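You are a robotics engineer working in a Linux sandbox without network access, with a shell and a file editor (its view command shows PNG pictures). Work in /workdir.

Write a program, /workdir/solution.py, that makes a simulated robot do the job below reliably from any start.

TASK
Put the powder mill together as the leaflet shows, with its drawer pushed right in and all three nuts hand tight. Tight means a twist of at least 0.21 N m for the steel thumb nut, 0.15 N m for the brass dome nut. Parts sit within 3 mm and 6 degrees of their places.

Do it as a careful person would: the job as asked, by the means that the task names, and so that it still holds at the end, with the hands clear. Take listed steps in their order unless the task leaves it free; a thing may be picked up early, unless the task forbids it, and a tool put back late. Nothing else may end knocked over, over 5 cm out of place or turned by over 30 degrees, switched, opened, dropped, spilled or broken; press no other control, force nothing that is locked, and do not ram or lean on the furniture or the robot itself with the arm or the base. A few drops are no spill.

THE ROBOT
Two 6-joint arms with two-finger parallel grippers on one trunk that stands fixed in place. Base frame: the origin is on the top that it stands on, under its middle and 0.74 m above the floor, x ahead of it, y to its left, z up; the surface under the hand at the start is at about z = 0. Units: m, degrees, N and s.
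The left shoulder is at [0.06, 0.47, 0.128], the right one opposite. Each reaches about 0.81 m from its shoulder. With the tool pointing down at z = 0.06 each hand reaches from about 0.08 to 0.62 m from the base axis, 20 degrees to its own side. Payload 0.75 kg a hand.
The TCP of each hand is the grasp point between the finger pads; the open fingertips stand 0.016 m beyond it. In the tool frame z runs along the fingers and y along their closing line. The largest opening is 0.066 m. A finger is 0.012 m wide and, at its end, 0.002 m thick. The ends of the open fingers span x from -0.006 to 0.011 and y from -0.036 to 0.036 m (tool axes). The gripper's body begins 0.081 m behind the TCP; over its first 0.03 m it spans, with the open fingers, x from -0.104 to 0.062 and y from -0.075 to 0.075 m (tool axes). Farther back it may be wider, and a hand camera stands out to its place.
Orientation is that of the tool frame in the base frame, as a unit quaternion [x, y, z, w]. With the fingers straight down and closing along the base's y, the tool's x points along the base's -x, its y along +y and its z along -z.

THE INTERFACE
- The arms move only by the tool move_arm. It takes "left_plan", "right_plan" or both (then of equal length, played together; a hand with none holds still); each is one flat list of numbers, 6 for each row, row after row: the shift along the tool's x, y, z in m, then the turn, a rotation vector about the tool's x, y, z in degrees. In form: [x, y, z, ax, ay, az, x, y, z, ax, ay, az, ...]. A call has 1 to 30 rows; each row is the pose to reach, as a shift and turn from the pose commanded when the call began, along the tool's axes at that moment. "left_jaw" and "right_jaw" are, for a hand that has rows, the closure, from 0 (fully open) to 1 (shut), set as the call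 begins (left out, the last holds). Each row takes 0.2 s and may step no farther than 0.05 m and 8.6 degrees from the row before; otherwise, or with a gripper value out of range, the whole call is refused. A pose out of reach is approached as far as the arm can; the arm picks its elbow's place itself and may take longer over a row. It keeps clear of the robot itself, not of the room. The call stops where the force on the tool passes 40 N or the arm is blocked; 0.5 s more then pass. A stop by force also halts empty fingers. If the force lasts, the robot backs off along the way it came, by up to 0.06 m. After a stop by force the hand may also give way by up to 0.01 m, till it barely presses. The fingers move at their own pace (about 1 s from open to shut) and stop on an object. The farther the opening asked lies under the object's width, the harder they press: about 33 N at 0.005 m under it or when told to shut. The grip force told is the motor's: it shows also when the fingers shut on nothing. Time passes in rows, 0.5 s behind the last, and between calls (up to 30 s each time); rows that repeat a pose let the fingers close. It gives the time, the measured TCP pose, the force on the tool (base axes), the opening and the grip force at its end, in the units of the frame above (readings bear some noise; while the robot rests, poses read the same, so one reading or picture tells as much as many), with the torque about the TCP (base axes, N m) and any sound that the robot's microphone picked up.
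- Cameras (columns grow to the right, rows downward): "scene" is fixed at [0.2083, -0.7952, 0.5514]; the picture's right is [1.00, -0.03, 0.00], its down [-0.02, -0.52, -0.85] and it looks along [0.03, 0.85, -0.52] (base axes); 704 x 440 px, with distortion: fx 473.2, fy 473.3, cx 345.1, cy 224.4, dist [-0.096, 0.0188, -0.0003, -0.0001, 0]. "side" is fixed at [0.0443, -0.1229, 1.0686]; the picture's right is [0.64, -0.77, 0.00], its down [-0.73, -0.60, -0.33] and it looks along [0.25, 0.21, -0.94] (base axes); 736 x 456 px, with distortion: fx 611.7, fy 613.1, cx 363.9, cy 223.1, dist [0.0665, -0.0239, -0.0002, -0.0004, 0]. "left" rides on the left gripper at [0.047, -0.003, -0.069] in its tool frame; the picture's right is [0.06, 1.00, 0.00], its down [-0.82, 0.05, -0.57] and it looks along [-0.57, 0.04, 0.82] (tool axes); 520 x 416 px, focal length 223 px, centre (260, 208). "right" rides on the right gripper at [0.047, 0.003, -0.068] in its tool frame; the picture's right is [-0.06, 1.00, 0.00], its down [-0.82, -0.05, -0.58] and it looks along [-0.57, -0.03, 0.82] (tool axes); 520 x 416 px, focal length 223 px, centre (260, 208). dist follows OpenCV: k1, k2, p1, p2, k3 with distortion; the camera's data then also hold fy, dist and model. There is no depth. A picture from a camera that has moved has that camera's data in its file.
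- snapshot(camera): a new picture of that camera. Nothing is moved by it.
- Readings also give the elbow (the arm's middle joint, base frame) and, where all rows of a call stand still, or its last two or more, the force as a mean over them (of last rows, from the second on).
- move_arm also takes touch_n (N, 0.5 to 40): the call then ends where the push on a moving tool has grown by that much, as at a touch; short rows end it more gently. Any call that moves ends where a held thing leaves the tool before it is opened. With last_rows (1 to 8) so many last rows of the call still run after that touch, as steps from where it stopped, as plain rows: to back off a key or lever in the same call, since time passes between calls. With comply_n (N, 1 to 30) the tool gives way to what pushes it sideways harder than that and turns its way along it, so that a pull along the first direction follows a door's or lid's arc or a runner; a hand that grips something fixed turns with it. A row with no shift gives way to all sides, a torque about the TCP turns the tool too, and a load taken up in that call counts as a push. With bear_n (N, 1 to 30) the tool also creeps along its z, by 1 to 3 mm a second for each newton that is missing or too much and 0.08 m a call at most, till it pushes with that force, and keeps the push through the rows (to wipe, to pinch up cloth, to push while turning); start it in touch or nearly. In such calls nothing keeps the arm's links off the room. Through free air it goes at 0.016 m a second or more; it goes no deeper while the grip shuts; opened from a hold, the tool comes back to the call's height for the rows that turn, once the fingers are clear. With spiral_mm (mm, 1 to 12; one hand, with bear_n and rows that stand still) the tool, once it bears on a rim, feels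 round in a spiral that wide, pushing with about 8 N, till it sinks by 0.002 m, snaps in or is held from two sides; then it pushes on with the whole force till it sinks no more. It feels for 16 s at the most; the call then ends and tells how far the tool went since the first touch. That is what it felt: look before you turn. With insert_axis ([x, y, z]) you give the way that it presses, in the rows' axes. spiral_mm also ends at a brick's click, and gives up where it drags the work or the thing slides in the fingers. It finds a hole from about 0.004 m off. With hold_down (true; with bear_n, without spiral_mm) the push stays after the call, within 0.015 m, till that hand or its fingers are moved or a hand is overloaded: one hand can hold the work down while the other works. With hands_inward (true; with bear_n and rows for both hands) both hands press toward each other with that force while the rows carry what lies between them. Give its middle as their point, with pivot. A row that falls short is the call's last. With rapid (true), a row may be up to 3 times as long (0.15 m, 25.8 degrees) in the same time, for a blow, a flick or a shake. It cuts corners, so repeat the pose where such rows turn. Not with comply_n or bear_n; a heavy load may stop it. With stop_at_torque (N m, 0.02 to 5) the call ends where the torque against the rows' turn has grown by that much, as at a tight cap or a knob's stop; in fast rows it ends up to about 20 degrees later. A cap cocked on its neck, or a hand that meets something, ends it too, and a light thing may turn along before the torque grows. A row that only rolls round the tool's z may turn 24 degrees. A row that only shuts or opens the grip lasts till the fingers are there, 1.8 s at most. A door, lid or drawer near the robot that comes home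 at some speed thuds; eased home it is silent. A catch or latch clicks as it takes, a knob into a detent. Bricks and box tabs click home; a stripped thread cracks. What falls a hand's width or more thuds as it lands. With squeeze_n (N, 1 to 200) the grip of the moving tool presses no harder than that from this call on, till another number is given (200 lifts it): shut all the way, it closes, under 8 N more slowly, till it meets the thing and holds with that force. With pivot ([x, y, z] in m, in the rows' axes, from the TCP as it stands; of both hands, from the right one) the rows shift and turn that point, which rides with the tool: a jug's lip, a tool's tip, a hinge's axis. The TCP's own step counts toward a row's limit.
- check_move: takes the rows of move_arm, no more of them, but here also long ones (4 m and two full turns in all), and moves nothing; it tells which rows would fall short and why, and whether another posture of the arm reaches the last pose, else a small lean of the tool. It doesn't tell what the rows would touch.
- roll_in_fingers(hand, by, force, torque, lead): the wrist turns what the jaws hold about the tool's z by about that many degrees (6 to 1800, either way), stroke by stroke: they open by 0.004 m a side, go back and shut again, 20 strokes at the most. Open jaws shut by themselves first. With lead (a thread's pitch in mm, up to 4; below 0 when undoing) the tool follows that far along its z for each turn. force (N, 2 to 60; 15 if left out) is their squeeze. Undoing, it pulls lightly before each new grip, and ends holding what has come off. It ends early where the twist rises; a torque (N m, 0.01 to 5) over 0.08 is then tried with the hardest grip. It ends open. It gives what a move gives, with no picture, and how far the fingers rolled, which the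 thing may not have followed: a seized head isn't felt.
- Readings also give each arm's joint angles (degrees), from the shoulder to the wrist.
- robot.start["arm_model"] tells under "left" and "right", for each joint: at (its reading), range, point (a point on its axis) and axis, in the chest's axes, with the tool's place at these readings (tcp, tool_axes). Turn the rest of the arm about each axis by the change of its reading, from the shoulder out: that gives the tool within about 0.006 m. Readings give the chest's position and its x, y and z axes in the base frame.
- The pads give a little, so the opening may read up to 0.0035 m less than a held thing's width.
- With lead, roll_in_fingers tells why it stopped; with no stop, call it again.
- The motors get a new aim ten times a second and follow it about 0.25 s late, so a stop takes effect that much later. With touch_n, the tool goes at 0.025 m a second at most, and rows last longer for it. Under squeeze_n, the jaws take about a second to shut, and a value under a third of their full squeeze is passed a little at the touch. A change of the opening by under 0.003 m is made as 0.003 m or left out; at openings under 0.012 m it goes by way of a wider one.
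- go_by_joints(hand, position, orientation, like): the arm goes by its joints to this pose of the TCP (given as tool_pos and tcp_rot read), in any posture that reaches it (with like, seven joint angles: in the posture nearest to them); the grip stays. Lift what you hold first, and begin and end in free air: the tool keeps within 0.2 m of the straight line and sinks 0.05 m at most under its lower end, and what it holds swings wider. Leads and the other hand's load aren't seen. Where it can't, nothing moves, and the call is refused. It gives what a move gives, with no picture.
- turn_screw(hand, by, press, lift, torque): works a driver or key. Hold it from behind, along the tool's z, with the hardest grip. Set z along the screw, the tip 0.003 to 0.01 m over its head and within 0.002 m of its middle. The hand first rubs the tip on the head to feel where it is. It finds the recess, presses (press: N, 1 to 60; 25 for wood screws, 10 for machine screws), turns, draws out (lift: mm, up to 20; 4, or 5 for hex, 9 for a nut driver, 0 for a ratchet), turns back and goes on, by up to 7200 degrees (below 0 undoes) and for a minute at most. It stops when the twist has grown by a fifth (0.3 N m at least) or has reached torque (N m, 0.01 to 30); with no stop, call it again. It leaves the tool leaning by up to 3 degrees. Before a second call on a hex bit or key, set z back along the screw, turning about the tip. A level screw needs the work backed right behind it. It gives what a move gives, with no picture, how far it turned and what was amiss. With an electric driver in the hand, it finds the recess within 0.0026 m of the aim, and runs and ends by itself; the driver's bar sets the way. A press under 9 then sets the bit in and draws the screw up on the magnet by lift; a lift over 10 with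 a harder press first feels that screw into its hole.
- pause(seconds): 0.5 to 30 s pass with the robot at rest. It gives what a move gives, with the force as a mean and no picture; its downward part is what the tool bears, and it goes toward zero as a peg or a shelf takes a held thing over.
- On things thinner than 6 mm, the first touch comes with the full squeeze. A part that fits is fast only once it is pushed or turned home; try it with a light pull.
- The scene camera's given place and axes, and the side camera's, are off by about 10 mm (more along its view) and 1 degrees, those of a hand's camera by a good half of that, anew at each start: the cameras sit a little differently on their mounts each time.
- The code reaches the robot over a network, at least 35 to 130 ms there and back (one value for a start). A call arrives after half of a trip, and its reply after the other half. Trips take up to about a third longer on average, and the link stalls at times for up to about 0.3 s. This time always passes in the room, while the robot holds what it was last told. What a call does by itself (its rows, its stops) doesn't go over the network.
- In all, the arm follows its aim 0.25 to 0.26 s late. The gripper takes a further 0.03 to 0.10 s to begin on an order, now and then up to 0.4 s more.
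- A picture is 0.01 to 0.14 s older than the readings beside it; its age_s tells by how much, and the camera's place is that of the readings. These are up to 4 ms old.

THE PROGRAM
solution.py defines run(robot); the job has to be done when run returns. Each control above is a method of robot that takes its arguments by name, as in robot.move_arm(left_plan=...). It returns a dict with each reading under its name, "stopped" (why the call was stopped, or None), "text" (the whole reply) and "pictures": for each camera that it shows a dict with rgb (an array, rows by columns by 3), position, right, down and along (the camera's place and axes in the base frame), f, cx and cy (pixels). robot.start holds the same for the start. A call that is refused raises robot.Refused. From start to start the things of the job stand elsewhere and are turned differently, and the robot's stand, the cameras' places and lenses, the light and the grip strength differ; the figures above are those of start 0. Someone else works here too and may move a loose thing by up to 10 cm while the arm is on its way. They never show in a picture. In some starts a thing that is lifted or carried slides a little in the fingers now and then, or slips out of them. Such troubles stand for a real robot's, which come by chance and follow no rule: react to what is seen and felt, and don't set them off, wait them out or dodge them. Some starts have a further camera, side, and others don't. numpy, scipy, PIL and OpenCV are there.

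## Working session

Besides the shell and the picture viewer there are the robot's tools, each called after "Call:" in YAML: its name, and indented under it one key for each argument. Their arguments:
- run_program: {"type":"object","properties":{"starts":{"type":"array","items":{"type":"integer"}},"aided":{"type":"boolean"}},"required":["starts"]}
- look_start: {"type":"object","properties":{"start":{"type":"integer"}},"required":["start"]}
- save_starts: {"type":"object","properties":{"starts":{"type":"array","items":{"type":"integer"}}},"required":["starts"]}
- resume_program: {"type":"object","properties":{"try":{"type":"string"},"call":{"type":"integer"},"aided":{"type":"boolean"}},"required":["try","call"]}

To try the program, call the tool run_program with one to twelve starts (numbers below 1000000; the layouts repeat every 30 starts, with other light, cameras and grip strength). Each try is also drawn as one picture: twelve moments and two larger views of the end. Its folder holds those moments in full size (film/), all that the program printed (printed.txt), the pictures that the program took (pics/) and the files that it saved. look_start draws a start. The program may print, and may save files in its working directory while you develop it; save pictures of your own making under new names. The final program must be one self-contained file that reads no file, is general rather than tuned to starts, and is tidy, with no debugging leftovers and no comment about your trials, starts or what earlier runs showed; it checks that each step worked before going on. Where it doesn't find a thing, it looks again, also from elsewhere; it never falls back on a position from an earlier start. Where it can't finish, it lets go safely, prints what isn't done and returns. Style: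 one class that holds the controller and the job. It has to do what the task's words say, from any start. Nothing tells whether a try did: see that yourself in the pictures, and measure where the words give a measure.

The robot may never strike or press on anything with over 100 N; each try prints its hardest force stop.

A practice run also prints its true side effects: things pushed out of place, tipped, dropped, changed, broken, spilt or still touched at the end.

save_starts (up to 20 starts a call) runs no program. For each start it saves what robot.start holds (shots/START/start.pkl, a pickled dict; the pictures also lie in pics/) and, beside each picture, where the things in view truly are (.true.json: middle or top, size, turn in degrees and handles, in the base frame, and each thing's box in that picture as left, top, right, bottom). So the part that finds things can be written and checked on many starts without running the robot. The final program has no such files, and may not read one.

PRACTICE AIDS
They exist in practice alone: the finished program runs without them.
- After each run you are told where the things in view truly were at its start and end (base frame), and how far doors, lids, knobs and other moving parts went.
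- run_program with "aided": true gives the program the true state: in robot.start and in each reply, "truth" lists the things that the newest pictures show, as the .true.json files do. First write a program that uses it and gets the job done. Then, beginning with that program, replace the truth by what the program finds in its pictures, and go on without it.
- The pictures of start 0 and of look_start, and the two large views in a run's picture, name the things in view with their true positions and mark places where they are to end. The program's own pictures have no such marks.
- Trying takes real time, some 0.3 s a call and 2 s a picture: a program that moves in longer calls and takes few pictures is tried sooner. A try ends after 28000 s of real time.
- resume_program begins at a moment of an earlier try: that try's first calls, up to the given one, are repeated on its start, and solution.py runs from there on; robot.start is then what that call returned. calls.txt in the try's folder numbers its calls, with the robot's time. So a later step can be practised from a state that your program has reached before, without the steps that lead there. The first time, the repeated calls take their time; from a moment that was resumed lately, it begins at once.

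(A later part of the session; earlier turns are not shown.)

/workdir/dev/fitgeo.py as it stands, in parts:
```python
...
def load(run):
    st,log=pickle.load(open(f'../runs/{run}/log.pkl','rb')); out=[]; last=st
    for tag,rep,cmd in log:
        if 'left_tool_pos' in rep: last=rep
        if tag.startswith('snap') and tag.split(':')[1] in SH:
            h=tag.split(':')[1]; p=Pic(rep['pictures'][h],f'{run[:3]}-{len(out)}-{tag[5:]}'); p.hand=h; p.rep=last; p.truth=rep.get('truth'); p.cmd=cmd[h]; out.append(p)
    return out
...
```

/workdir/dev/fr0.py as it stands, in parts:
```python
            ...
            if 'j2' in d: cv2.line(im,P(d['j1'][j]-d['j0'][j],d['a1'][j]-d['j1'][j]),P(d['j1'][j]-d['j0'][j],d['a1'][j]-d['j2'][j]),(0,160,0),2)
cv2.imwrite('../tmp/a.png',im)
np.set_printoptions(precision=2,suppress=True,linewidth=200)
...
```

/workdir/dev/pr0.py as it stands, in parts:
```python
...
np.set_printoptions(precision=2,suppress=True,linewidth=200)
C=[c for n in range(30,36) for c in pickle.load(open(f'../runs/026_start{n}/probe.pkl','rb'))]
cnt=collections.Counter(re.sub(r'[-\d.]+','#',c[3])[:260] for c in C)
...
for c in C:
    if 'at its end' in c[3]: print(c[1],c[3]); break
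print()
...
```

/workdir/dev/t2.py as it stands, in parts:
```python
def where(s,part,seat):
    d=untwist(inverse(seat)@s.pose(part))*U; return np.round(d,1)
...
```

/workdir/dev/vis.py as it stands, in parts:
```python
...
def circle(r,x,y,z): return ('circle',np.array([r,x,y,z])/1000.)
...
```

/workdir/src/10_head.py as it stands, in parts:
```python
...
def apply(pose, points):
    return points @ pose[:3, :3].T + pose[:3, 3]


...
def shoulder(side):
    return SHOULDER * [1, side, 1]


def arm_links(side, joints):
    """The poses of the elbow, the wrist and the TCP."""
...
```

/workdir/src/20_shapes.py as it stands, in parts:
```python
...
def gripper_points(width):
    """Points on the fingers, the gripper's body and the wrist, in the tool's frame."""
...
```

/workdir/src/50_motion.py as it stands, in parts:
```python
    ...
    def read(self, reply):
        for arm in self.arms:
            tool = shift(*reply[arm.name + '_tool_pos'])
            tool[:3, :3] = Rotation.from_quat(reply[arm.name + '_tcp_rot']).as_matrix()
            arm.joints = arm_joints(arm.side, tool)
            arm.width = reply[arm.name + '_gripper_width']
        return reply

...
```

```bash
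cd /workdir/dev; cat > pr1.py <<'E'
import pickle,numpy as np,re,collections,sys,cv2
for f in ('10_head','20_shapes'): exec(open(f'../src/{f}.py').read())
np.set_printoptions(precision=3,suppress=True,linewidth=200)
C=[c for n in range(30,36) for c in pickle.load(open(f'../runs/026_start{n}/probe.pkl','rb')) if 'at its end' not in c[3]]
C=[c for c in C if 'every' in c[3] or 'no clear posture' in c[3]]
y=np.array(['body' in c[3] for c in C]); print(len(C),y.sum())
im=np.full((800,1600,3),255,np.uint8)
for p,(name,off) in enumerate((('tcp',0),('body',-.11),('wrist',-.2),('elbow',None))):
    o=np.array([p*400+120,700]); 
    P=lambda x,y:tuple((o+[x*800,-y*800]).astype(int))
    cv2.circle(im,P(0,0),40,(0,0,0)); cv2.circle(im,P(.06,.47),48,(0,0,0)); cv2.putText(im,name,(p*400+10,20),0,.6,(0,0,0))
    for c,b in zip(C,y):
        v=apply(c[2],np.array([0,0,off])) if off is not None else arm_links(c[0],c[1])[0][:3,3]
        cv2.circle(im,P(v[0],v[1]*c[0]),2,(0,0,255) if b else (200,180,150),-1)
cv2.imwrite('../tmp/a.png',im)
E
python pr1.py
```

```text
2411 359
```

View /workdir/tmp/a.png

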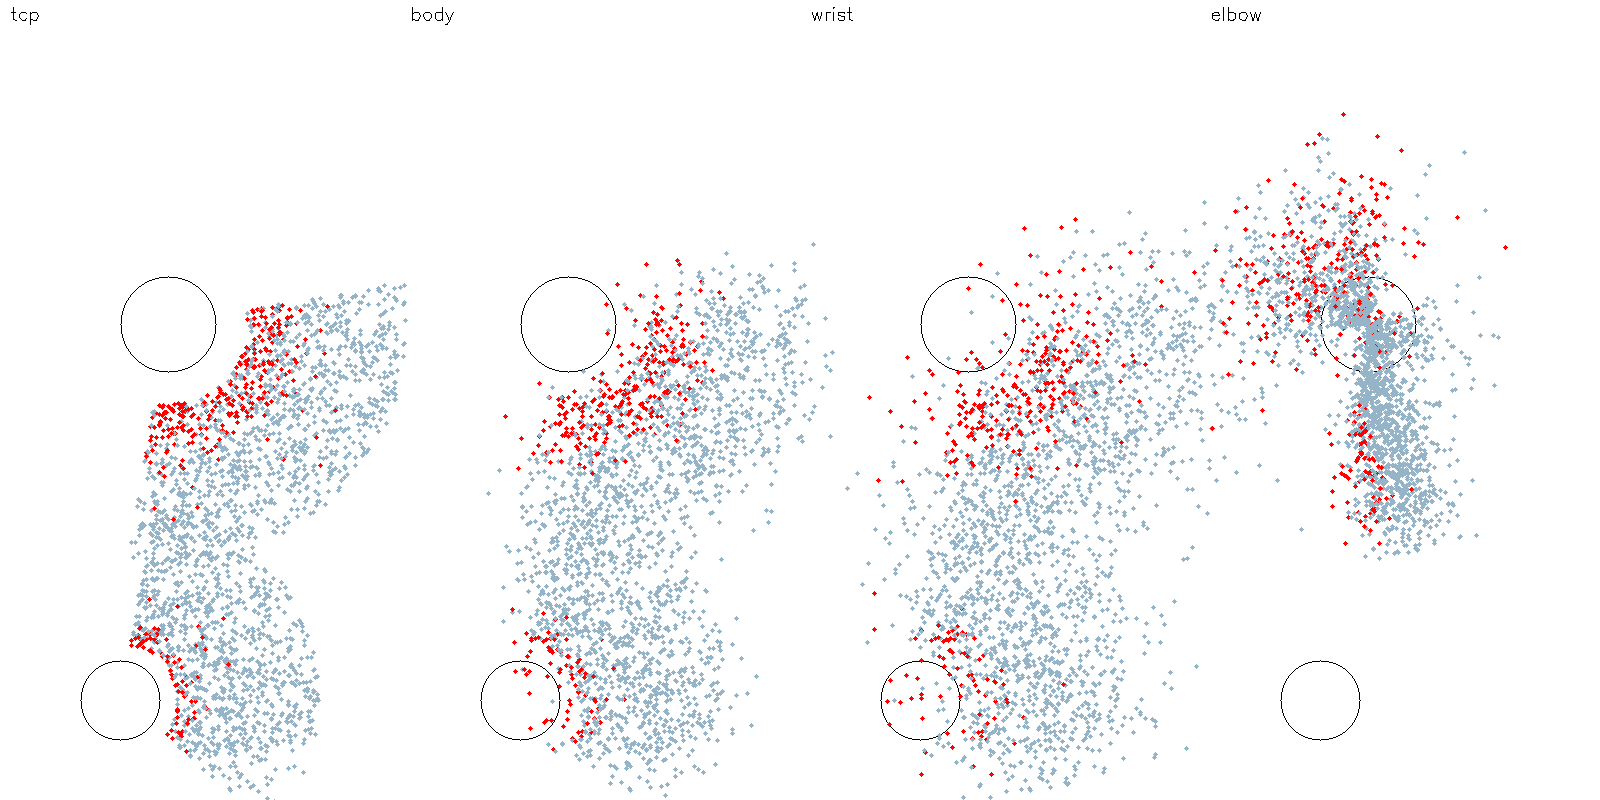

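```bash
cd /workdir/dev; cat > pr2.py <<'E'
import pickle,numpy as np,re,collections,sys,cv2
from scipy.optimize import minimize
for f in ('10_head','20_shapes'): exec(open(f'../src/{f}.py').read())
np.set_printoptions(precision=3,suppress=True,linewidth=200)
C=[c for n in range(30,36) for c in pickle.load(open(f'../runs/026_start{n}/probe.pkl','rb')) if 'at its end' not in c[3]]
C=[c for c in C if 'every' in c[3] or 'no clear posture' in c[3]]
for name,sel in (('shoulder',lambda c:c[2][1,3]*c[0]>.18),('trunk',lambda c:c[2][1,3]*c[0]<=.18)):
    D=[c for c in C if sel(c)]; y=np.array(['body' in c[3] for c in D]); T=np.array([c[2] for c in D])
    cen=np.array([shoulder(c[0])[:2]*(name=='shoulder') for c in D])
    G=gripper_points(.066); P=np.einsum('nij,kj->nki',T[:,:3,:3],G)+T[:,None,:3,3]
    for H in (.1,.15,.2,.3,.6):
        d=np.hypot(np.linalg.norm(P[...,:2]-cen[:,None],axis=2),np.maximum(P[...,2]-H,0)).min(1)
        print(name,H,'bad pct',np.percentile(d[y],[50,90,97,99,100]),'ok',np.percentile(d[~y],[0,1,3,10,20]),'lost',np.mean(d[~y]<d[y].max()),np.mean(d[~y]<np.percentile(d[y],99)))
    def dist(p):
        K=p[:-1].reshape(-1,4); P=np.einsum('nij,kj->nki',T[:,:3,:3],K[:,:3])+T[:,None,:3,3]
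        return (np.hypot(np.linalg.norm(P[...,:2]-cen[:,None],axis=2),np.maximum(P[...,2]-p[-1],0))-K[:,3]).min(1)
    p=np.r_[-.07,0,-.1,.1, .04,0,-.09,.1, 0,.04,-.1,.1, 0,-.04,-.1,.1, 0,0,0,.08, 0,0,-.2,.1, .2]
    for s in (.01,.004,.002):
        p=minimize(lambda p:np.logaddexp(0,np.where(y,1,-1)*dist(p)/s).sum(),p,method='BFGS').x
    d=dist(p); print(p[:-1].reshape(-1,4),p[-1],'wrong',((d<0)!=y).sum(),np.sort(d[y])[-8:],np.sort(d[~y])[:8])
E
python pr2.py
```

```text
shoulder 0.1 bad pct [0.05  0.085 0.094 0.105 0.112] ok [0.014 0.05  0.067 0.093 0.112] lost 0.20104895104895104 0.15646853146853146
shoulder 0.15 bad pct [0.04  0.072 0.09  0.105 0.112] ok [0.004 0.034 0.051 0.076 0.096] lost 0.30244755244755245 0.2561188811188811
shoulder 0.2 bad pct [0.037 0.071 0.09  0.105 0.112] ok [0.002 0.023 0.037 0.065 0.085] lost 0.3732517482517482 0.31905594405594406
shoulder 0.3 bad pct [0.037 0.071 0.09  0.105 0.112] ok [0.001 0.004 0.014 0.047 0.073] lost 0.43094405594405594 0.375
shoulder 0.6 bad pct [0.037 0.071 0.09  0.105 0.112] ok [0.    0.003 0.013 0.046 0.072] lost 0.4370629370629371 0.3811188811188811
[[-0.08  -0.301 -0.181  0.055]
 [-0.005 -0.013 -0.114  0.191]
 [ 0.001  0.031 -0.022  0.141]
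 [ 0.008 -0.034 -0.027  0.143]
 [-0.005  0.036 -0.071  0.157]
 [-0.119 -0.003 -0.185  0.147]] 0.028006944555188984 wrong 27 [0.002 0.002 0.002 0.002 0.005 0.006 0.008 0.012] [-0.014 -0.014 -0.01  -0.009 -0.008 -0.006 -0.006 -0.006]
trunk 0.1 bad pct [0.008 0.035 0.067 0.108 0.112] ok [0.003 0.009 0.02  0.037 0.055] lost 0.5803964757709251 0.5429515418502202
trunk 0.15 bad pct [0.004 0.014 0.037 0.065 0.081] ok [0.    0.003 0.008 0.024 0.041] lost 0.4647577092511013 0.3458149779735683
trunk 0.2 bad pct [0.004 0.012 0.022 0.047 0.056] ok [0.    0.001 0.003 0.014 0.033] lost 0.3458149779735683 0.2852422907488987
trunk 0.3 bad pct [0.003 0.009 0.017 0.027 0.044] ok [0.    0.001 0.002 0.005 0.02 ] lost 0.3568281938325991 0.24779735682819384
trunk 0.6 bad pct [0.003 0.009 0.017 0.027 0.044] ok [0.    0.001 0.002 0.005 0.019] lost 0.3601321585903084 0.25
[[ 0.224 -0.034 -0.185 -0.402]
 [-0.352  0.029 -0.098 -0.393]
 [-0.059 -0.214 -0.086 -0.223]
 [ 0.022  0.243 -0.106 -0.254]
 [-0.005 -0.001 -0.056  0.093]
 [-0.103 -0.013 -0.101  0.036]] 0.10719663221559347 wrong 26 [0.005 0.009 0.011 0.014 0.014 0.032 0.058 0.069] [-0.009 -0.005 -0.005 -0.004 -0.004 -0.003 -0.003 -0.003]
```

```bash
cd /workdir/dev; cat > pr3.py <<'E'
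import pickle,numpy as np,re,collections,sys,cv2
from scipy.optimize import minimize
for f in ('10_head','20_shapes'): exec(open(f'../src/{f}.py').read())
np.set_printoptions(precision=3,suppress=True,linewidth=200)
C=[c for n in range(30,36) for c in pickle.load(open(f'../runs/026_start{n}/probe.pkl','rb')) if 'at its end' not in c[3]]
C=[c for c in C if 'every' in c[3] or 'no clear posture' in c[3]]
rng=np.random.default_rng(0)
for name,sel in (('shoulder',lambda c:c[2][1,3]*c[0]>.18),('trunk',lambda c:c[2][1,3]*c[0]<=.18)):
    D=[c for c in C if sel(c) and c[2][2,3]<.15]; y=np.array(['body' in c[3] for c in D]); T=np.array([c[2] for c in D])
    cen=np.array([shoulder(c[0])*[1,1,0]*(name=='shoulder') for c in D])
    def dist(p):
        K=p[:-1].reshape(-1,3); P=np.einsum('nij,kj->nki',T[:,:3,[0,2]],K[:,:2])+T[:,None,:3,3]
        return (np.linalg.norm(P-cen[:,None]-[0,0,p[-1]],axis=2)-K[:,2]).min(1)
    for p in (np.r_[0,-.1,.17,.04],np.r_[0,-.1,.17,0,0,.12,.04],np.r_[0,-.1,.17,0,0,.12,-.08,-.12,.13,.04]):
        for s in (.01,.004,.002):
            p=minimize(lambda p:(np.where(y,4,1)*np.logaddexp(0,np.where(y,1,-1)*dist(p)/s)).sum()+30*p@p,p,method='BFGS').x
        d=dist(p); print(name,len(D),y.sum(),p,'wrong',((d<0)!=y).sum(),np.sort(d[y])[-6:],np.sort(d[~y])[:6])
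E
python pr3.py; grep -h "body" ../runs/025_start30/log.txt | head -3; grep -B6 -m1 "body" ../runs/025_start30/log.txt
```

```text
shoulder 1041 277 [-0.009 -0.079  0.194  0.036] wrong 88 [0.004 0.005 0.005 0.007 0.017 0.02 ] [-0.036 -0.031 -0.027 -0.025 -0.023 -0.021]
shoulder 1041 277 [-0.009 -0.13   0.211 -0.003 -0.045  0.181  0.023] wrong 70 [0.003 0.003 0.004 0.004 0.004 0.004] [-0.029 -0.026 -0.023 -0.023 -0.022 -0.02 ]
shoulder 1041 277 [-0.003 -0.052  0.185  0.003 -0.012  0.149 -0.026 -0.172  0.211  0.023] wrong 62 [0.003 0.003 0.004 0.005 0.005 0.006] [-0.029 -0.025 -0.023 -0.022 -0.021 -0.021]
trunk 754 80 [-0.016 -0.077  0.107  0.098] wrong 40 [0.004 0.005 0.006 0.017 0.019 0.021] [-0.03  -0.028 -0.025 -0.023 -0.022 -0.016]
trunk 754 80 [-0.106 -0.073  0.052 -0.003 -0.05   0.1    0.083] wrong 35 [-0.001  0.003  0.004  0.005  0.01   0.021] [-0.026 -0.015 -0.013 -0.013 -0.012 -0.009]
trunk 754 80 [-0.018 -0.136  0.112 -0.003 -0.042  0.098 -0.111 -0.07   0.052  0.08 ] wrong 36 [0.    0.002 0.002 0.003 0.006 0.021] [-0.029 -0.012 -0.012 -0.011 -0.01  -0.009]
  #140 move_arm {'left hand out of reach, approached as far as the arm can': "row 2 (row 2: the arm would meet the robot's body; short by 0.014 m and 1.0 degrees)"}
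  #172 move_arm {'left hand out of reach, approached as far as the arm can': "row 3 (row 3: the arm would meet the robot's body; short by 0.01 m and 0.0 degrees)"}
  #204 move_arm {'left hand out of reach, approached as far as the arm can': "row 3 (row 3: the arm would meet the robot's body; short by 0.008 m and 0.0 degrees)"}
  #136 fit drawer True a=[0.3  0.36] d=[ 0.5 -0.  -0.4  0.  -0.2  0.7]
  CONFIRM drawer true [-8.8 -1.4  8. ] y0 t0 est [-8.   0.   7.7] y1 t0.0
== checkpoint 04 call 136 t=167.4
===== put in the ring burr # 136
 take ring burr left pinch [ 0.  0. 16.] cost 0.0+0.9+2.0
  #139 fit ring burr True a=[0.83] d=[ 0.1  0.6  0.7  0.   0.1 -0. ]
  #140 move_arm {'left hand out of reach, approached as far as the arm can': "row 2 (row 2: the arm would meet the robot's body; short by 0.014 m and 1.0 degrees)"}
```

```bash
cd /workdir/dev; for n in 31 32 33 34 35 36; do echo "--- $n"; awk '/===== put in the spindle/{f=1} /===== put in the hopper/{f=0} f' ../runs/025_start$n/log.txt | head -24 | cut -c1-150; done
```

```text
--- 31
===== put in the spindle # 175
 take spindle left pinch [  0.   0. 119.] cost 0.5+0.7+1.5
  #177 fit spindle True a=[0.58 0.58] d=[ 0.9 -0.2 -0.1  0.  -0.  -0. ]
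    settle 5 err [ 1.4 -1.8 -3. ] rot 1.2 elbow 104
  #183 fit spindle True a=[0.6  0.59] d=[-0.1 -0.1 -0.3 -0.  -0.1 -0. ]
    settle 1 err [-0.7 -0.4 -1.8] rot 0.4 elbow 107
  taken w 0.0108 true [ 40. 275.   8.] y-90 t0 est [ 39.5 275.    7.5] y-30 t0.0
  #187 fit spindle True a=[0.56 0.56 0.52] d=[ 0.3  0.4 -1.   0.  -0.1  0. ]
     load true [ 42.1 273.1  45. ] y-90 t1 est [ 42.6 272.7  43.7] y-30 t0.7 w 0.0108
  #189 fit spindle True a=[0.44 0.44 0.19] d=[-0.1 -0.  -0.1  0.   0.1 -0. ]
     load true [ 0.2 -1.5 96. ] y-120 t0 est [-0.3 -2.2 94.1] y-60 t0.3 w 0.0108
    settle 5 err [-0.4 -0.2 -0.3] rot 0.3 elbow 39
  #195 fit spindle True a=[0.45 0.46 0.2 ] d=[ 0.3  0.  -0.   0.  -0.1 -0. ]
     load true [-0.   1.5 93. ] y-120 t0 est [-0.4 -0.3 89.2] y-60 t0.3 w 0.0108
    settle 5 err [ 0.6 -0.7  0.6] rot 0.6 elbow 47
  #201 fit spindle True a=[0.5  0.49 0.21] d=[ 0.5  0.1  0.1  0.  -0.3  0. ]
     load true [ 0.   0.5 69. ] y-120 t1 est [ 1.3 -1.2 66.9] y-60 t0.9 w 0.0108
    settle 4 err [-0.5 -0.  -1.2] rot 0.5 elbow 48
  #206 fit spindle True a=[0.52 0.5  0.51] d=[-0.   0.   0.1  0.  -0.1  0. ]
     load true [-1.   1.5 67. ] y-120 t0 est [-0.6 -0.3 65.1] y-60 t0.6 w 0.0108
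  press left -1.8 F [-2.3, 5.3, -1.5] off [ 1.2 -0.  -1.8  0.2  0.7 -0.1]
  #211 fit spindle True a=[0.52 0.52 0.49] d=[-2.3 -0.8  0.1 -0.4  1.  -0. ]
     load true [ 1.1 -0.4 50. ] y-120 t1 est [-1.1  0.7 48.2] y-60 t1.7 w 0.0108
  let go spindle w 0.0108
--- 32
===== put in the spindle # 212
 take spindle left pinch [  0.   0. 119.] cost 1.5+0.8+1.9
  #215 fit spindle True a=[0.7] d=[-0.2 -0.3  1.2  0.3 -0.1 -0. ]
    settle 3 err [ 0.5 -0.5 -1.8] rot 0.8 elbow 60
  #219 fit spindle True a=[0.73] d=[ 0.1  0.8  0.7  0.1 -0.   0. ]
    settle 1 err [-0.8 -0.7  1.1] rot 0.4 elbow 64
  taken w 0.0095 true [ 40. 275.   8.] y-90 t0 est [ 39.3 275.3   7.5] y-30 t0.0
  #223 fit spindle True a=[0.51 0.52 0.6 ] d=[ 0.3 -0.6 -0.1 -0.7  0.1 -0. ]
     load true [ 40.1 276.   36. ] y-89 t1 est [ 39.3 276.9  35.3] y-30 t0.5 w 0.0095
  #226 fit spindle True a=[0.43 0.54 0.57] d=[-5.7  0.  -0.5  0.2  1.8 -0.1]
     load true [ 0.8  1.1 97. ] y60 t1 est [ 0.1 -3.  96.5] y120 t1.4 w 0.0095
    settle 2 err [ 0.4 -0.3  0.1] rot 0.3 elbow 31
  #229 fit spindle True a=[0.64 0.68 0.72] d=[ 6.4  1.4  1.   0.6 -2.7  0.1]
     load true [ 1.9  2.  90. ] y60 t2 est [-4.3  4.1 91.4] y120 t2.9 w 0.0095
    settle 5 err [ 0.5 -0.5  1.2] rot 0.5 elbow 41
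  #235 fit spindle True a=[0.59 0.65 0.68] d=[0.1 0.5 0.5 0.2 0.  0.1]
     load true [ 3.7 -0.1 90. ] y61 t1 est [ 0.  -0.9 91.4] y120 t0.4 w 0.0095
    settle 5 err [ 1.5 -0.9  2.4] rot 0.8 elbow 48
  #241 fit spindle True a=[0.64 0.7  0.71] d=[ 0.2  0.1  0.3  0.  -0.1  0. ]
     load true [ 3.7 -0.1 67. ] y60 t2 est [ 1.3 -0.7 68.7] y120 t0.7 w 0.0095
    settle 4 err [-1.4  2.  -3.7] rot 0.6 elbow 47
  #246 fit spindle True a=[0.71] d=[ 0.5  0.   0.1  0.  -0.2  0. ]
     load true [ 2.9  1.9 61. ] y60 t1 est [-1.4  2.5 62.4] y120 t0.7 w 0.0095
    settle 1 err [-0.4 -0.3 -0.2] rot 0.2 elbow 47
--- 33
===== put in the spindle # 183
 take spindle left pinch [  0.   0. 119.] cost 0.5+0.8+0.8
  #185 fit spindle True a=[0.46 0.46] d=[-0.6  0.3 -0.1 -0.  -0.   0. ]
    settle 3 err [0.6 0.7 1.2] rot 0.7 elbow 104
  #189 fit spindle True a=[0.5  0.48] d=[ 0.3 -0.2 -0.1  0.  -0.  -0. ]
    settle 3 err [-0.2  0.7 -1.5] rot 1.3 elbow 108
  taken w 0.011 true [ 40. 275.   8.] y-90 t0 est [ 40.9 276.    7.5] y-30 t0.0
  #195 fit spindle True a=[0.55 0.55 0.57] d=[ 2.   0.1  0.  -0.1 -0.4 -0. ]
     load true [ 40. 275.  37.] y-90 t1 est [ 42.1 275.9  36.2] y-30 t0.5 w 0.011
  #197 fit spindle True a=[0.53 0.52 0.52] d=[-0.2  0.1 -0.   0.   0.1  0. ]
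     load true [-0.7 -2.3 93. ] y-120 t1 est [-1.1 -2.9 92.6] y-61 t0.7 w 0.011
    settle 3 err [-0.6  0.1 -0.5] rot 0.8 elbow 58
  #201 fit spindle True a=[0.51 0.51 0.5 ] d=[ 0.2  0.1 -0.   0.  -0.1 -0. ]
     load true [-0.4  0.9 91. ] y-119 t1 est [-0.4  0.2 89.3] y-60 t0.5 w 0.011
    settle 5 err [ 0.8 -2.  -2.4] rot 0.9 elbow 64
  #207 fit spindle True a=[0.53 0.52 0.52] d=[ 0.4  0.   0.2  0.  -0.3 -0. ]
     load true [ 0.1 -1.1 65. ] y-120 t1 est [ 1.6 -2.3 64.1] y-60 t1.1 w 0.011
    settle 4 err [-0.7  0.7 -3.6] rot 0.7 elbow 64
  #212 fit spindle True a=[0.53 0.52 0.53] d=[ 0.2  0.   0.2  0.  -0.2 -0. ]
     load true [-1.3  0.7 63. ] y-120 t1 est [-0.9  0.4 62.4] y-60 t0.6 w 0.011
  press left 10.5 F [4.5, -8.0, 16.2] off [ 3.1  1.7 10.5  0.8 -0.8 -0.5]
  #215 fit spindle True a=[0.52 0.55 0.53] d=[-4.1 -2.2  0.4 -1.1  2.   0.1]
     load true [-0.1 -0.1 61. ] y-120 t2 est [-1.1  0.8 60.9] y-60 t1.3 w 0.011
  #217 fit spindle True a=[0.55 0.55 0.55] d=[ 1.4 -0.1  0.  -0.  -0.7 -0. ]
--- 34
===== put in the spindle # 161
 take spindle left pinch [  0.   0. 119.] cost 0.5+0.8+1.4
  #163 fit spindle True a=[0.53 0.53] d=[-0.5  0.4 -0.2 -0.  -0.  -0. ]
    settle 2 err [-0.7  0.1 -0.4] rot 0.5 elbow 103
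  #166 fit spindle True a=[0.55 0.55] d=[ 0.1 -0.3 -0.3  0.  -0.1 -0. ]
    settle 1 err [ 0.4 -0.2  0.2] rot 0.3 elbow 107
  taken w 0.0097 true [ 39.9 276.    8. ] y-90 t0 est [ 39.7 276.2   7.5] y-30 t0.0
  #170 fit spindle True a=[0.65 0.65 0.64] d=[ 1.2  0.  -0.6 -0.1  0.3  0. ]
     load true [ 40. 275.  38.] y-90 t0 est [ 39.7 274.7  36.8] y-30 t0.5 w 0.0097
  #172 fit spindle True a=[0.49 0.49 0.49] d=[ 0.2  0.2 -0.4  0.1  0.1 -0. ]
     load true [-2.2  0.3 90. ] y-120 t1 est [-0.7 -0.6 86.3] y-60 t1.2 w 0.0097
    settle 5 err [ 0.1 -1.9  1. ] rot 0.7 elbow 43
  #178 fit spindle True a=[0.51 0.51 0.51] d=[-0.2 -0.1 -0.1 -0.   0.1 -0. ]
     load true [-1.3  1.4 94. ] y-120 t1 est [-0.1 -2.2 91.8] y-60 t0.8 w 0.0097
    settle 4 err [-0.2  0.5 -1.1] rot 0.2 elbow 43
  #183 fit spindle True a=[0.5  0.5  0.48] d=[-0. -0.  0. -0. -0. -0.]
     load true [-1.5  3.4 91. ] y-120 t0 est [ 0.1  0.8 88.9] y-60 t0.2 w 0.0097
    settle 5 err [-0.9 -0.  -0.2] rot 0.4 elbow 50
  #189 fit spindle True a=[0.58 0.57 0.61] d=[ 0.6 -0.1  0.3 -0.  -0.4  0. ]
     load true [-3.4  2.2 66. ] y-120 t0 est [-0.1 -1.2 67.5] y-60 t0.9 w 0.0097
  press left 10.9 F [-11.0, 18.7, 1.6] off [ 1.8 -0.4 10.9 -0.1 -0.2  0.2]
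  #193 fit spindle True a=[0.56 0.59 0.57] d=[-3.7 -0.5  0.5 -0.2  1.7  0. ]
     load true [-2.4  2.3 62. ] y-120 t2 est [-2.3  1.6 60.4] y-60 t1.7 w 0.0097
  #195 fit spindle True a=[0.59 0.58 0.58] d=[-1.8 -0.   0.1 -0.   0.9  0. ]
--- 35
===== put in the spindle # 238
 take spindle left pinch [  0.   0. 119.] cost 2.5+1.3+1.3
  #241 fit spindle True a=[0.54 0.53] d=[ 0.1 -0.3 -0.2  0.1  0.2  0.1]
    settle 3 err [-0.6 -0.2 -2.1] rot 0.5 elbow 86
  #245 fit spindle True a=[0.54 0.53] d=[ 0.2 -0.1  0.1  0.1  0.2  0.1]
    settle 5 err [ 0.7  1.2 -1.1] rot 0.9 elbow 89
  taken w 0.0096 true [ 39.  275.1   8. ] y-89 t0 est [ 38.  276.    7.5] y-150 t0.0
  #253 fit spindle True a=[0.55 0.61 0.55] d=[-2.5  0.5 -0.1  1.3  7.1  0. ]
     load true [ 38.8 273.1  35. ] y-89 t0 est [ 39.8 274.2  34.6] y-150 t6.8 w 0.0096
  #255 fit spindle True a=[0.51 0.55 0.64] d=[ 0.7 -0.1  1.  -0.1  0.2  0. ]
     load true [ 6.6 -5.  94. ] y-179 t8 est [ 4.4  3.4 95.8] y121 t0.6 w 0.0096
    settle 5 err [-1.1 -0.1 -5.9] rot 0.9 elbow 37
  #261 fit spindle True a=[0.43 0.47 0.66] d=[ 3.7 -0.3 14.2 -0.2 -1.3 -0.9]
     load true [ 1.3 -7.4 82. ] y-180 t8 est [-2.8  3.4 98.1] y118 t1.8 w 0.0096
    settle 5 err [-0.2  1.1 -0.9] rot 0.5 elbow 43
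  #267 fit spindle True a=[0.64 0.7  0.75] d=[ 4.2  0.5  3.3  0.2 -1.5 -0.2]
     load true [ 4.2 -8.7 74. ] y-179 t6 est [-2.5  4.3 92.4] y120 t1.6 w 0.0096
    settle 2 err [-0.   0.4 -0.9] rot 0.4 elbow 46
  #270 fit spindle True a=[0.67] d=[ 3.7  0.5  2.3  0.2 -1.2 -0.1]
     load true [  5.9 -11.   71. ] y-178 t5 est [-2.2  2.9 91.4] y120 t1.1 w 0.0096
    settle 5 err [ 1.6 -2.8 13.8] rot 1.6 elbow 52
  #276 fit spindle True a=[0.27 0.63 0.59] d=[ 6.6  0.4  5.6  0.2 -1.9 -0.4]
     load true [  6.9 -11.1  60. ] y-179 t7 est [-2.4  2.8 85.5] y120 t1.3 w 0.0096
    settle 5 err [ 0.2 -0.5 16.1] rot 1.0 elbow 53
--- 36
===== put in the spindle # 172
 take spindle left pinch [  0.   0. 119.] cost 2.0+1.0+1.2
  #175 fit spindle True a=[0.61 0.6 ] d=[ 0.3  0.5  0.  -0.1 -0.1  0. ]
    settle 4 err [-0.3  0.3 -2.1] rot 1.3 elbow 64
  #180 fit spindle True a=[0.47 0.48] d=[ 0.4  0.2 -0.3 -0.1 -0.1  0. ]
    settle 1 err [-0.1 -0.3 -0.7] rot 0.3 elbow 68
  taken w 0.0109 true [ 39. 275.   8.] y-90 t0 est [ 39.2 276.9   7.5] y90 t0.0
  #184 fit spindle True a=[0.4  0.37 0.6 ] d=[ 1.1 -1.   0.1 -0.5 -5.5  0. ]
     load true [ 39. 275.  36.] y-90 t1 est [ 39.2 277.3  35.2] y90 t5.5 w 0.0109
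  #186 fit spindle True a=[0.61 0.6  0.58] d=[-9.5  0.7  0.9  0.4  3.8  0. ]
     load true [ 3.  -8.4 95. ] y120 t3 est [-5.8  7.4 95.7] y-60 t4.1 w 0.0109
    settle 5 err [-0.   0.8 -0.1] rot 0.4 elbow 59
  #192 fit spindle True a=[0.41 0.62 0.63] d=[-5.   0.3  4.3  0.2  0.5  0.3]
     load true [ 7.  -9.5 91. ] y121 t2 est [-2.4  5.2 94.2] y-59 t0.5 w 0.0109
    settle 5 err [ 0.2 -0.7  0.4] rot 0.8 elbow 58
  #198 fit spindle True a=[0.63 0.64 0.7 ] d=[-5.8  0.1  2.4  0.   2.  -0. ]
     load true [  9.9 -14.5  87. ] y120 t2 est [-2.7  4.4 92.7] y-60 t2.5 w 0.0109
    settle 2 err [-0.6  0.2 -0.3] rot 0.4 elbow 62
  #201 fit spindle True a=[0.73] d=[-4.8  0.2  1.7  0.1  1.5 -0. ]
     load true [  9.9 -17.5  85. ] y120 t4 est [-2.8  4.3 91.6] y-60 t1.7 w 0.0109
    settle 5 err [ 1.4 -1.1  5.1] rot 0.6 elbow 67
  #207 fit spindle True a=[0.52 0.8 ] d=[-9.4 -0.1  4.5 -0.   2.7  0.2]
     load true [ 12.9 -19.6  72. ] y123 t4 est [-3.2  6.9 75.2] y-60 t2.2 w 0.0114
    settle 5 err [ 1.3 -1.   3.7] rot 0.5 elbow 70
```

```bash
cd /workdir/dev; grep -h "^!!" ../runs/025_start3[1-7]/log.txt | cut -c1-170; grep -B12 -A6 "slipped" ../runs/025_start33/log.txt | cut -c1-220; tail -5 ../runs/025_start33/calls.txt | cut -c1-200
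```

```text
!! #367 put in the bridge bar: the bridge bar does not go down
!! #852 turn the crank to its place: the crank is not seen
!! #865 turn the crank to its place: the right arm fell short: stopped in row 3 (right hand): the force on the tool passed its limit at 40 N (the readings are from after 
!! #876 turn the crank to its place: the right arm fell short: stopped in row 6 (right hand): the force on the tool passed its limit at 42 N (the readings are from after 
!! #885 turn the crank to its place: the right arm fell short: stopped in row 10 (right hand): the force on the tool passed its limit at 46 N (the readings are from after
!! #888 turn the crank to its place: the right arm has no free way
!! calls 891 steps 16 wall 1941 cpu 112 {'go_by_joints': (22, 42), 'snapshot': (202, 134), 'move_arm': (667, 1572)}
!! calls 793 steps 18 wall 2102 cpu 87 {'go_by_joints': (10, 18), 'snapshot': (167, 125), 'move_arm': (616, 1795)}
!! #636 put in the dome nut: the dome nut slipped out of the fingers
!! calls 819 steps 18 wall 2136 cpu 95 {'go_by_joints': (14, 26), 'snapshot': (172, 117), 'move_arm': (633, 1815)}
!! #561 put in the crank: the crank is not where it was
!! #667 put in the crank: the crank does not go down
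!! calls 691 steps 13 wall 1509 cpu 107 {'go_by_joints': (24, 38), 'snapshot': (171, 123), 'move_arm': (496, 1157)}
!! #284 put in the spindle: the left arm fell short: stopped in row 2 (left hand): the force on the tool passed its limit at 40 N (the readings are from after the stop); 
!! #320 put in the spindle: the spindle is not where it was
!! #349 put in the spindle: the spindle is not where it was
!! calls 351 steps 5 wall 808 cpu 91 {'go_by_joints': (10, 10), 'snapshot': (99, 80), 'move_arm': (242, 547)}
!! #31 start the drawer: the collar is not where it was
!! #286 put in the spindle: the spindle does not go down
!! #355 put in the spindle: the spindle is not where it was
!! calls 379 steps 5 wall 870 cpu 103 {'go_by_joints': (14, 12), 'snapshot': (113, 82), 'move_arm': (252, 596)}
!! #115 start the drawer: the collar does not go down
!! calls 151 steps 2 wall 411 cpu 50 {'go_by_joints': (20, 33), 'snapshot': (56, 46), 'move_arm': (75, 203)}
== checkpoint 14 call 626 t=833.7
===== put in the dome nut # 626
 take dome nut right pinch [0. 0. 7.] cost 0.5+0.8+2.1
  #628 fit dome nut True a=[0.85] d=[ 0.2 -0.2 -0.  -0.   0.   0. ]
    settle 2 err [-0.7 -0.5 -0.4] rot 0.4 elbow 139
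  #631 fit dome nut True a=[0.72] d=[ 0.4  0.1  0.   0.   0.  -0. ]
    settle 1 err [-0.8  0.4 -0.1] rot 0.4 elbow 141
  taken w 0.0238 true [-118.2 -235.7    0. ] y47 t0 est [-120.6 -235.     0. ] y88 t0.0
  #635 fit dome nut True a=[0.77] d=[-0.8 -0.1  0.7  0.7  2.   0. ]
     load true [-118.6 -233.7   35. ] y47 t1 est [-120.8 -232.8   35.8] y88 t1.6 w 0.0238
  #636 move_arm {'stopped': 'stopped in row 5 (right hand): the held thing left the tool; the commanded pose is now the measured one'}
  let go dome nut w 0.0
!! #636 put in the dome nut: the dome nut slipped out of the fingers
put in the dome nut: the dome nut slipped out of the fingers
 located dome nut[ 137. -160.] missing []
 take dome nut right pinch [0. 0. 7.] cost 0.5+0.8+2.1
  #666 fit dome nut True a=[0.75] d=[ 0.1 -0.2 -0.  -0.   0.   0. ]
    settle 3 err [-0.7 -0.3 -1.5] rot 0.5 elbow 131
  #670 fit dome nut True a=[0.67] d=[-0.  -0.1  0.1  0.   0.  -0. ]
    settle 1 err [0.9 0.8 0.4] rot 0.9 elbow 133
815 1117.7 s move_arm
816 1118.9 s move_arm
817 1119.0 s snapshot
818 1123.7 s move_arm
819 1124.7 s move_arm
```

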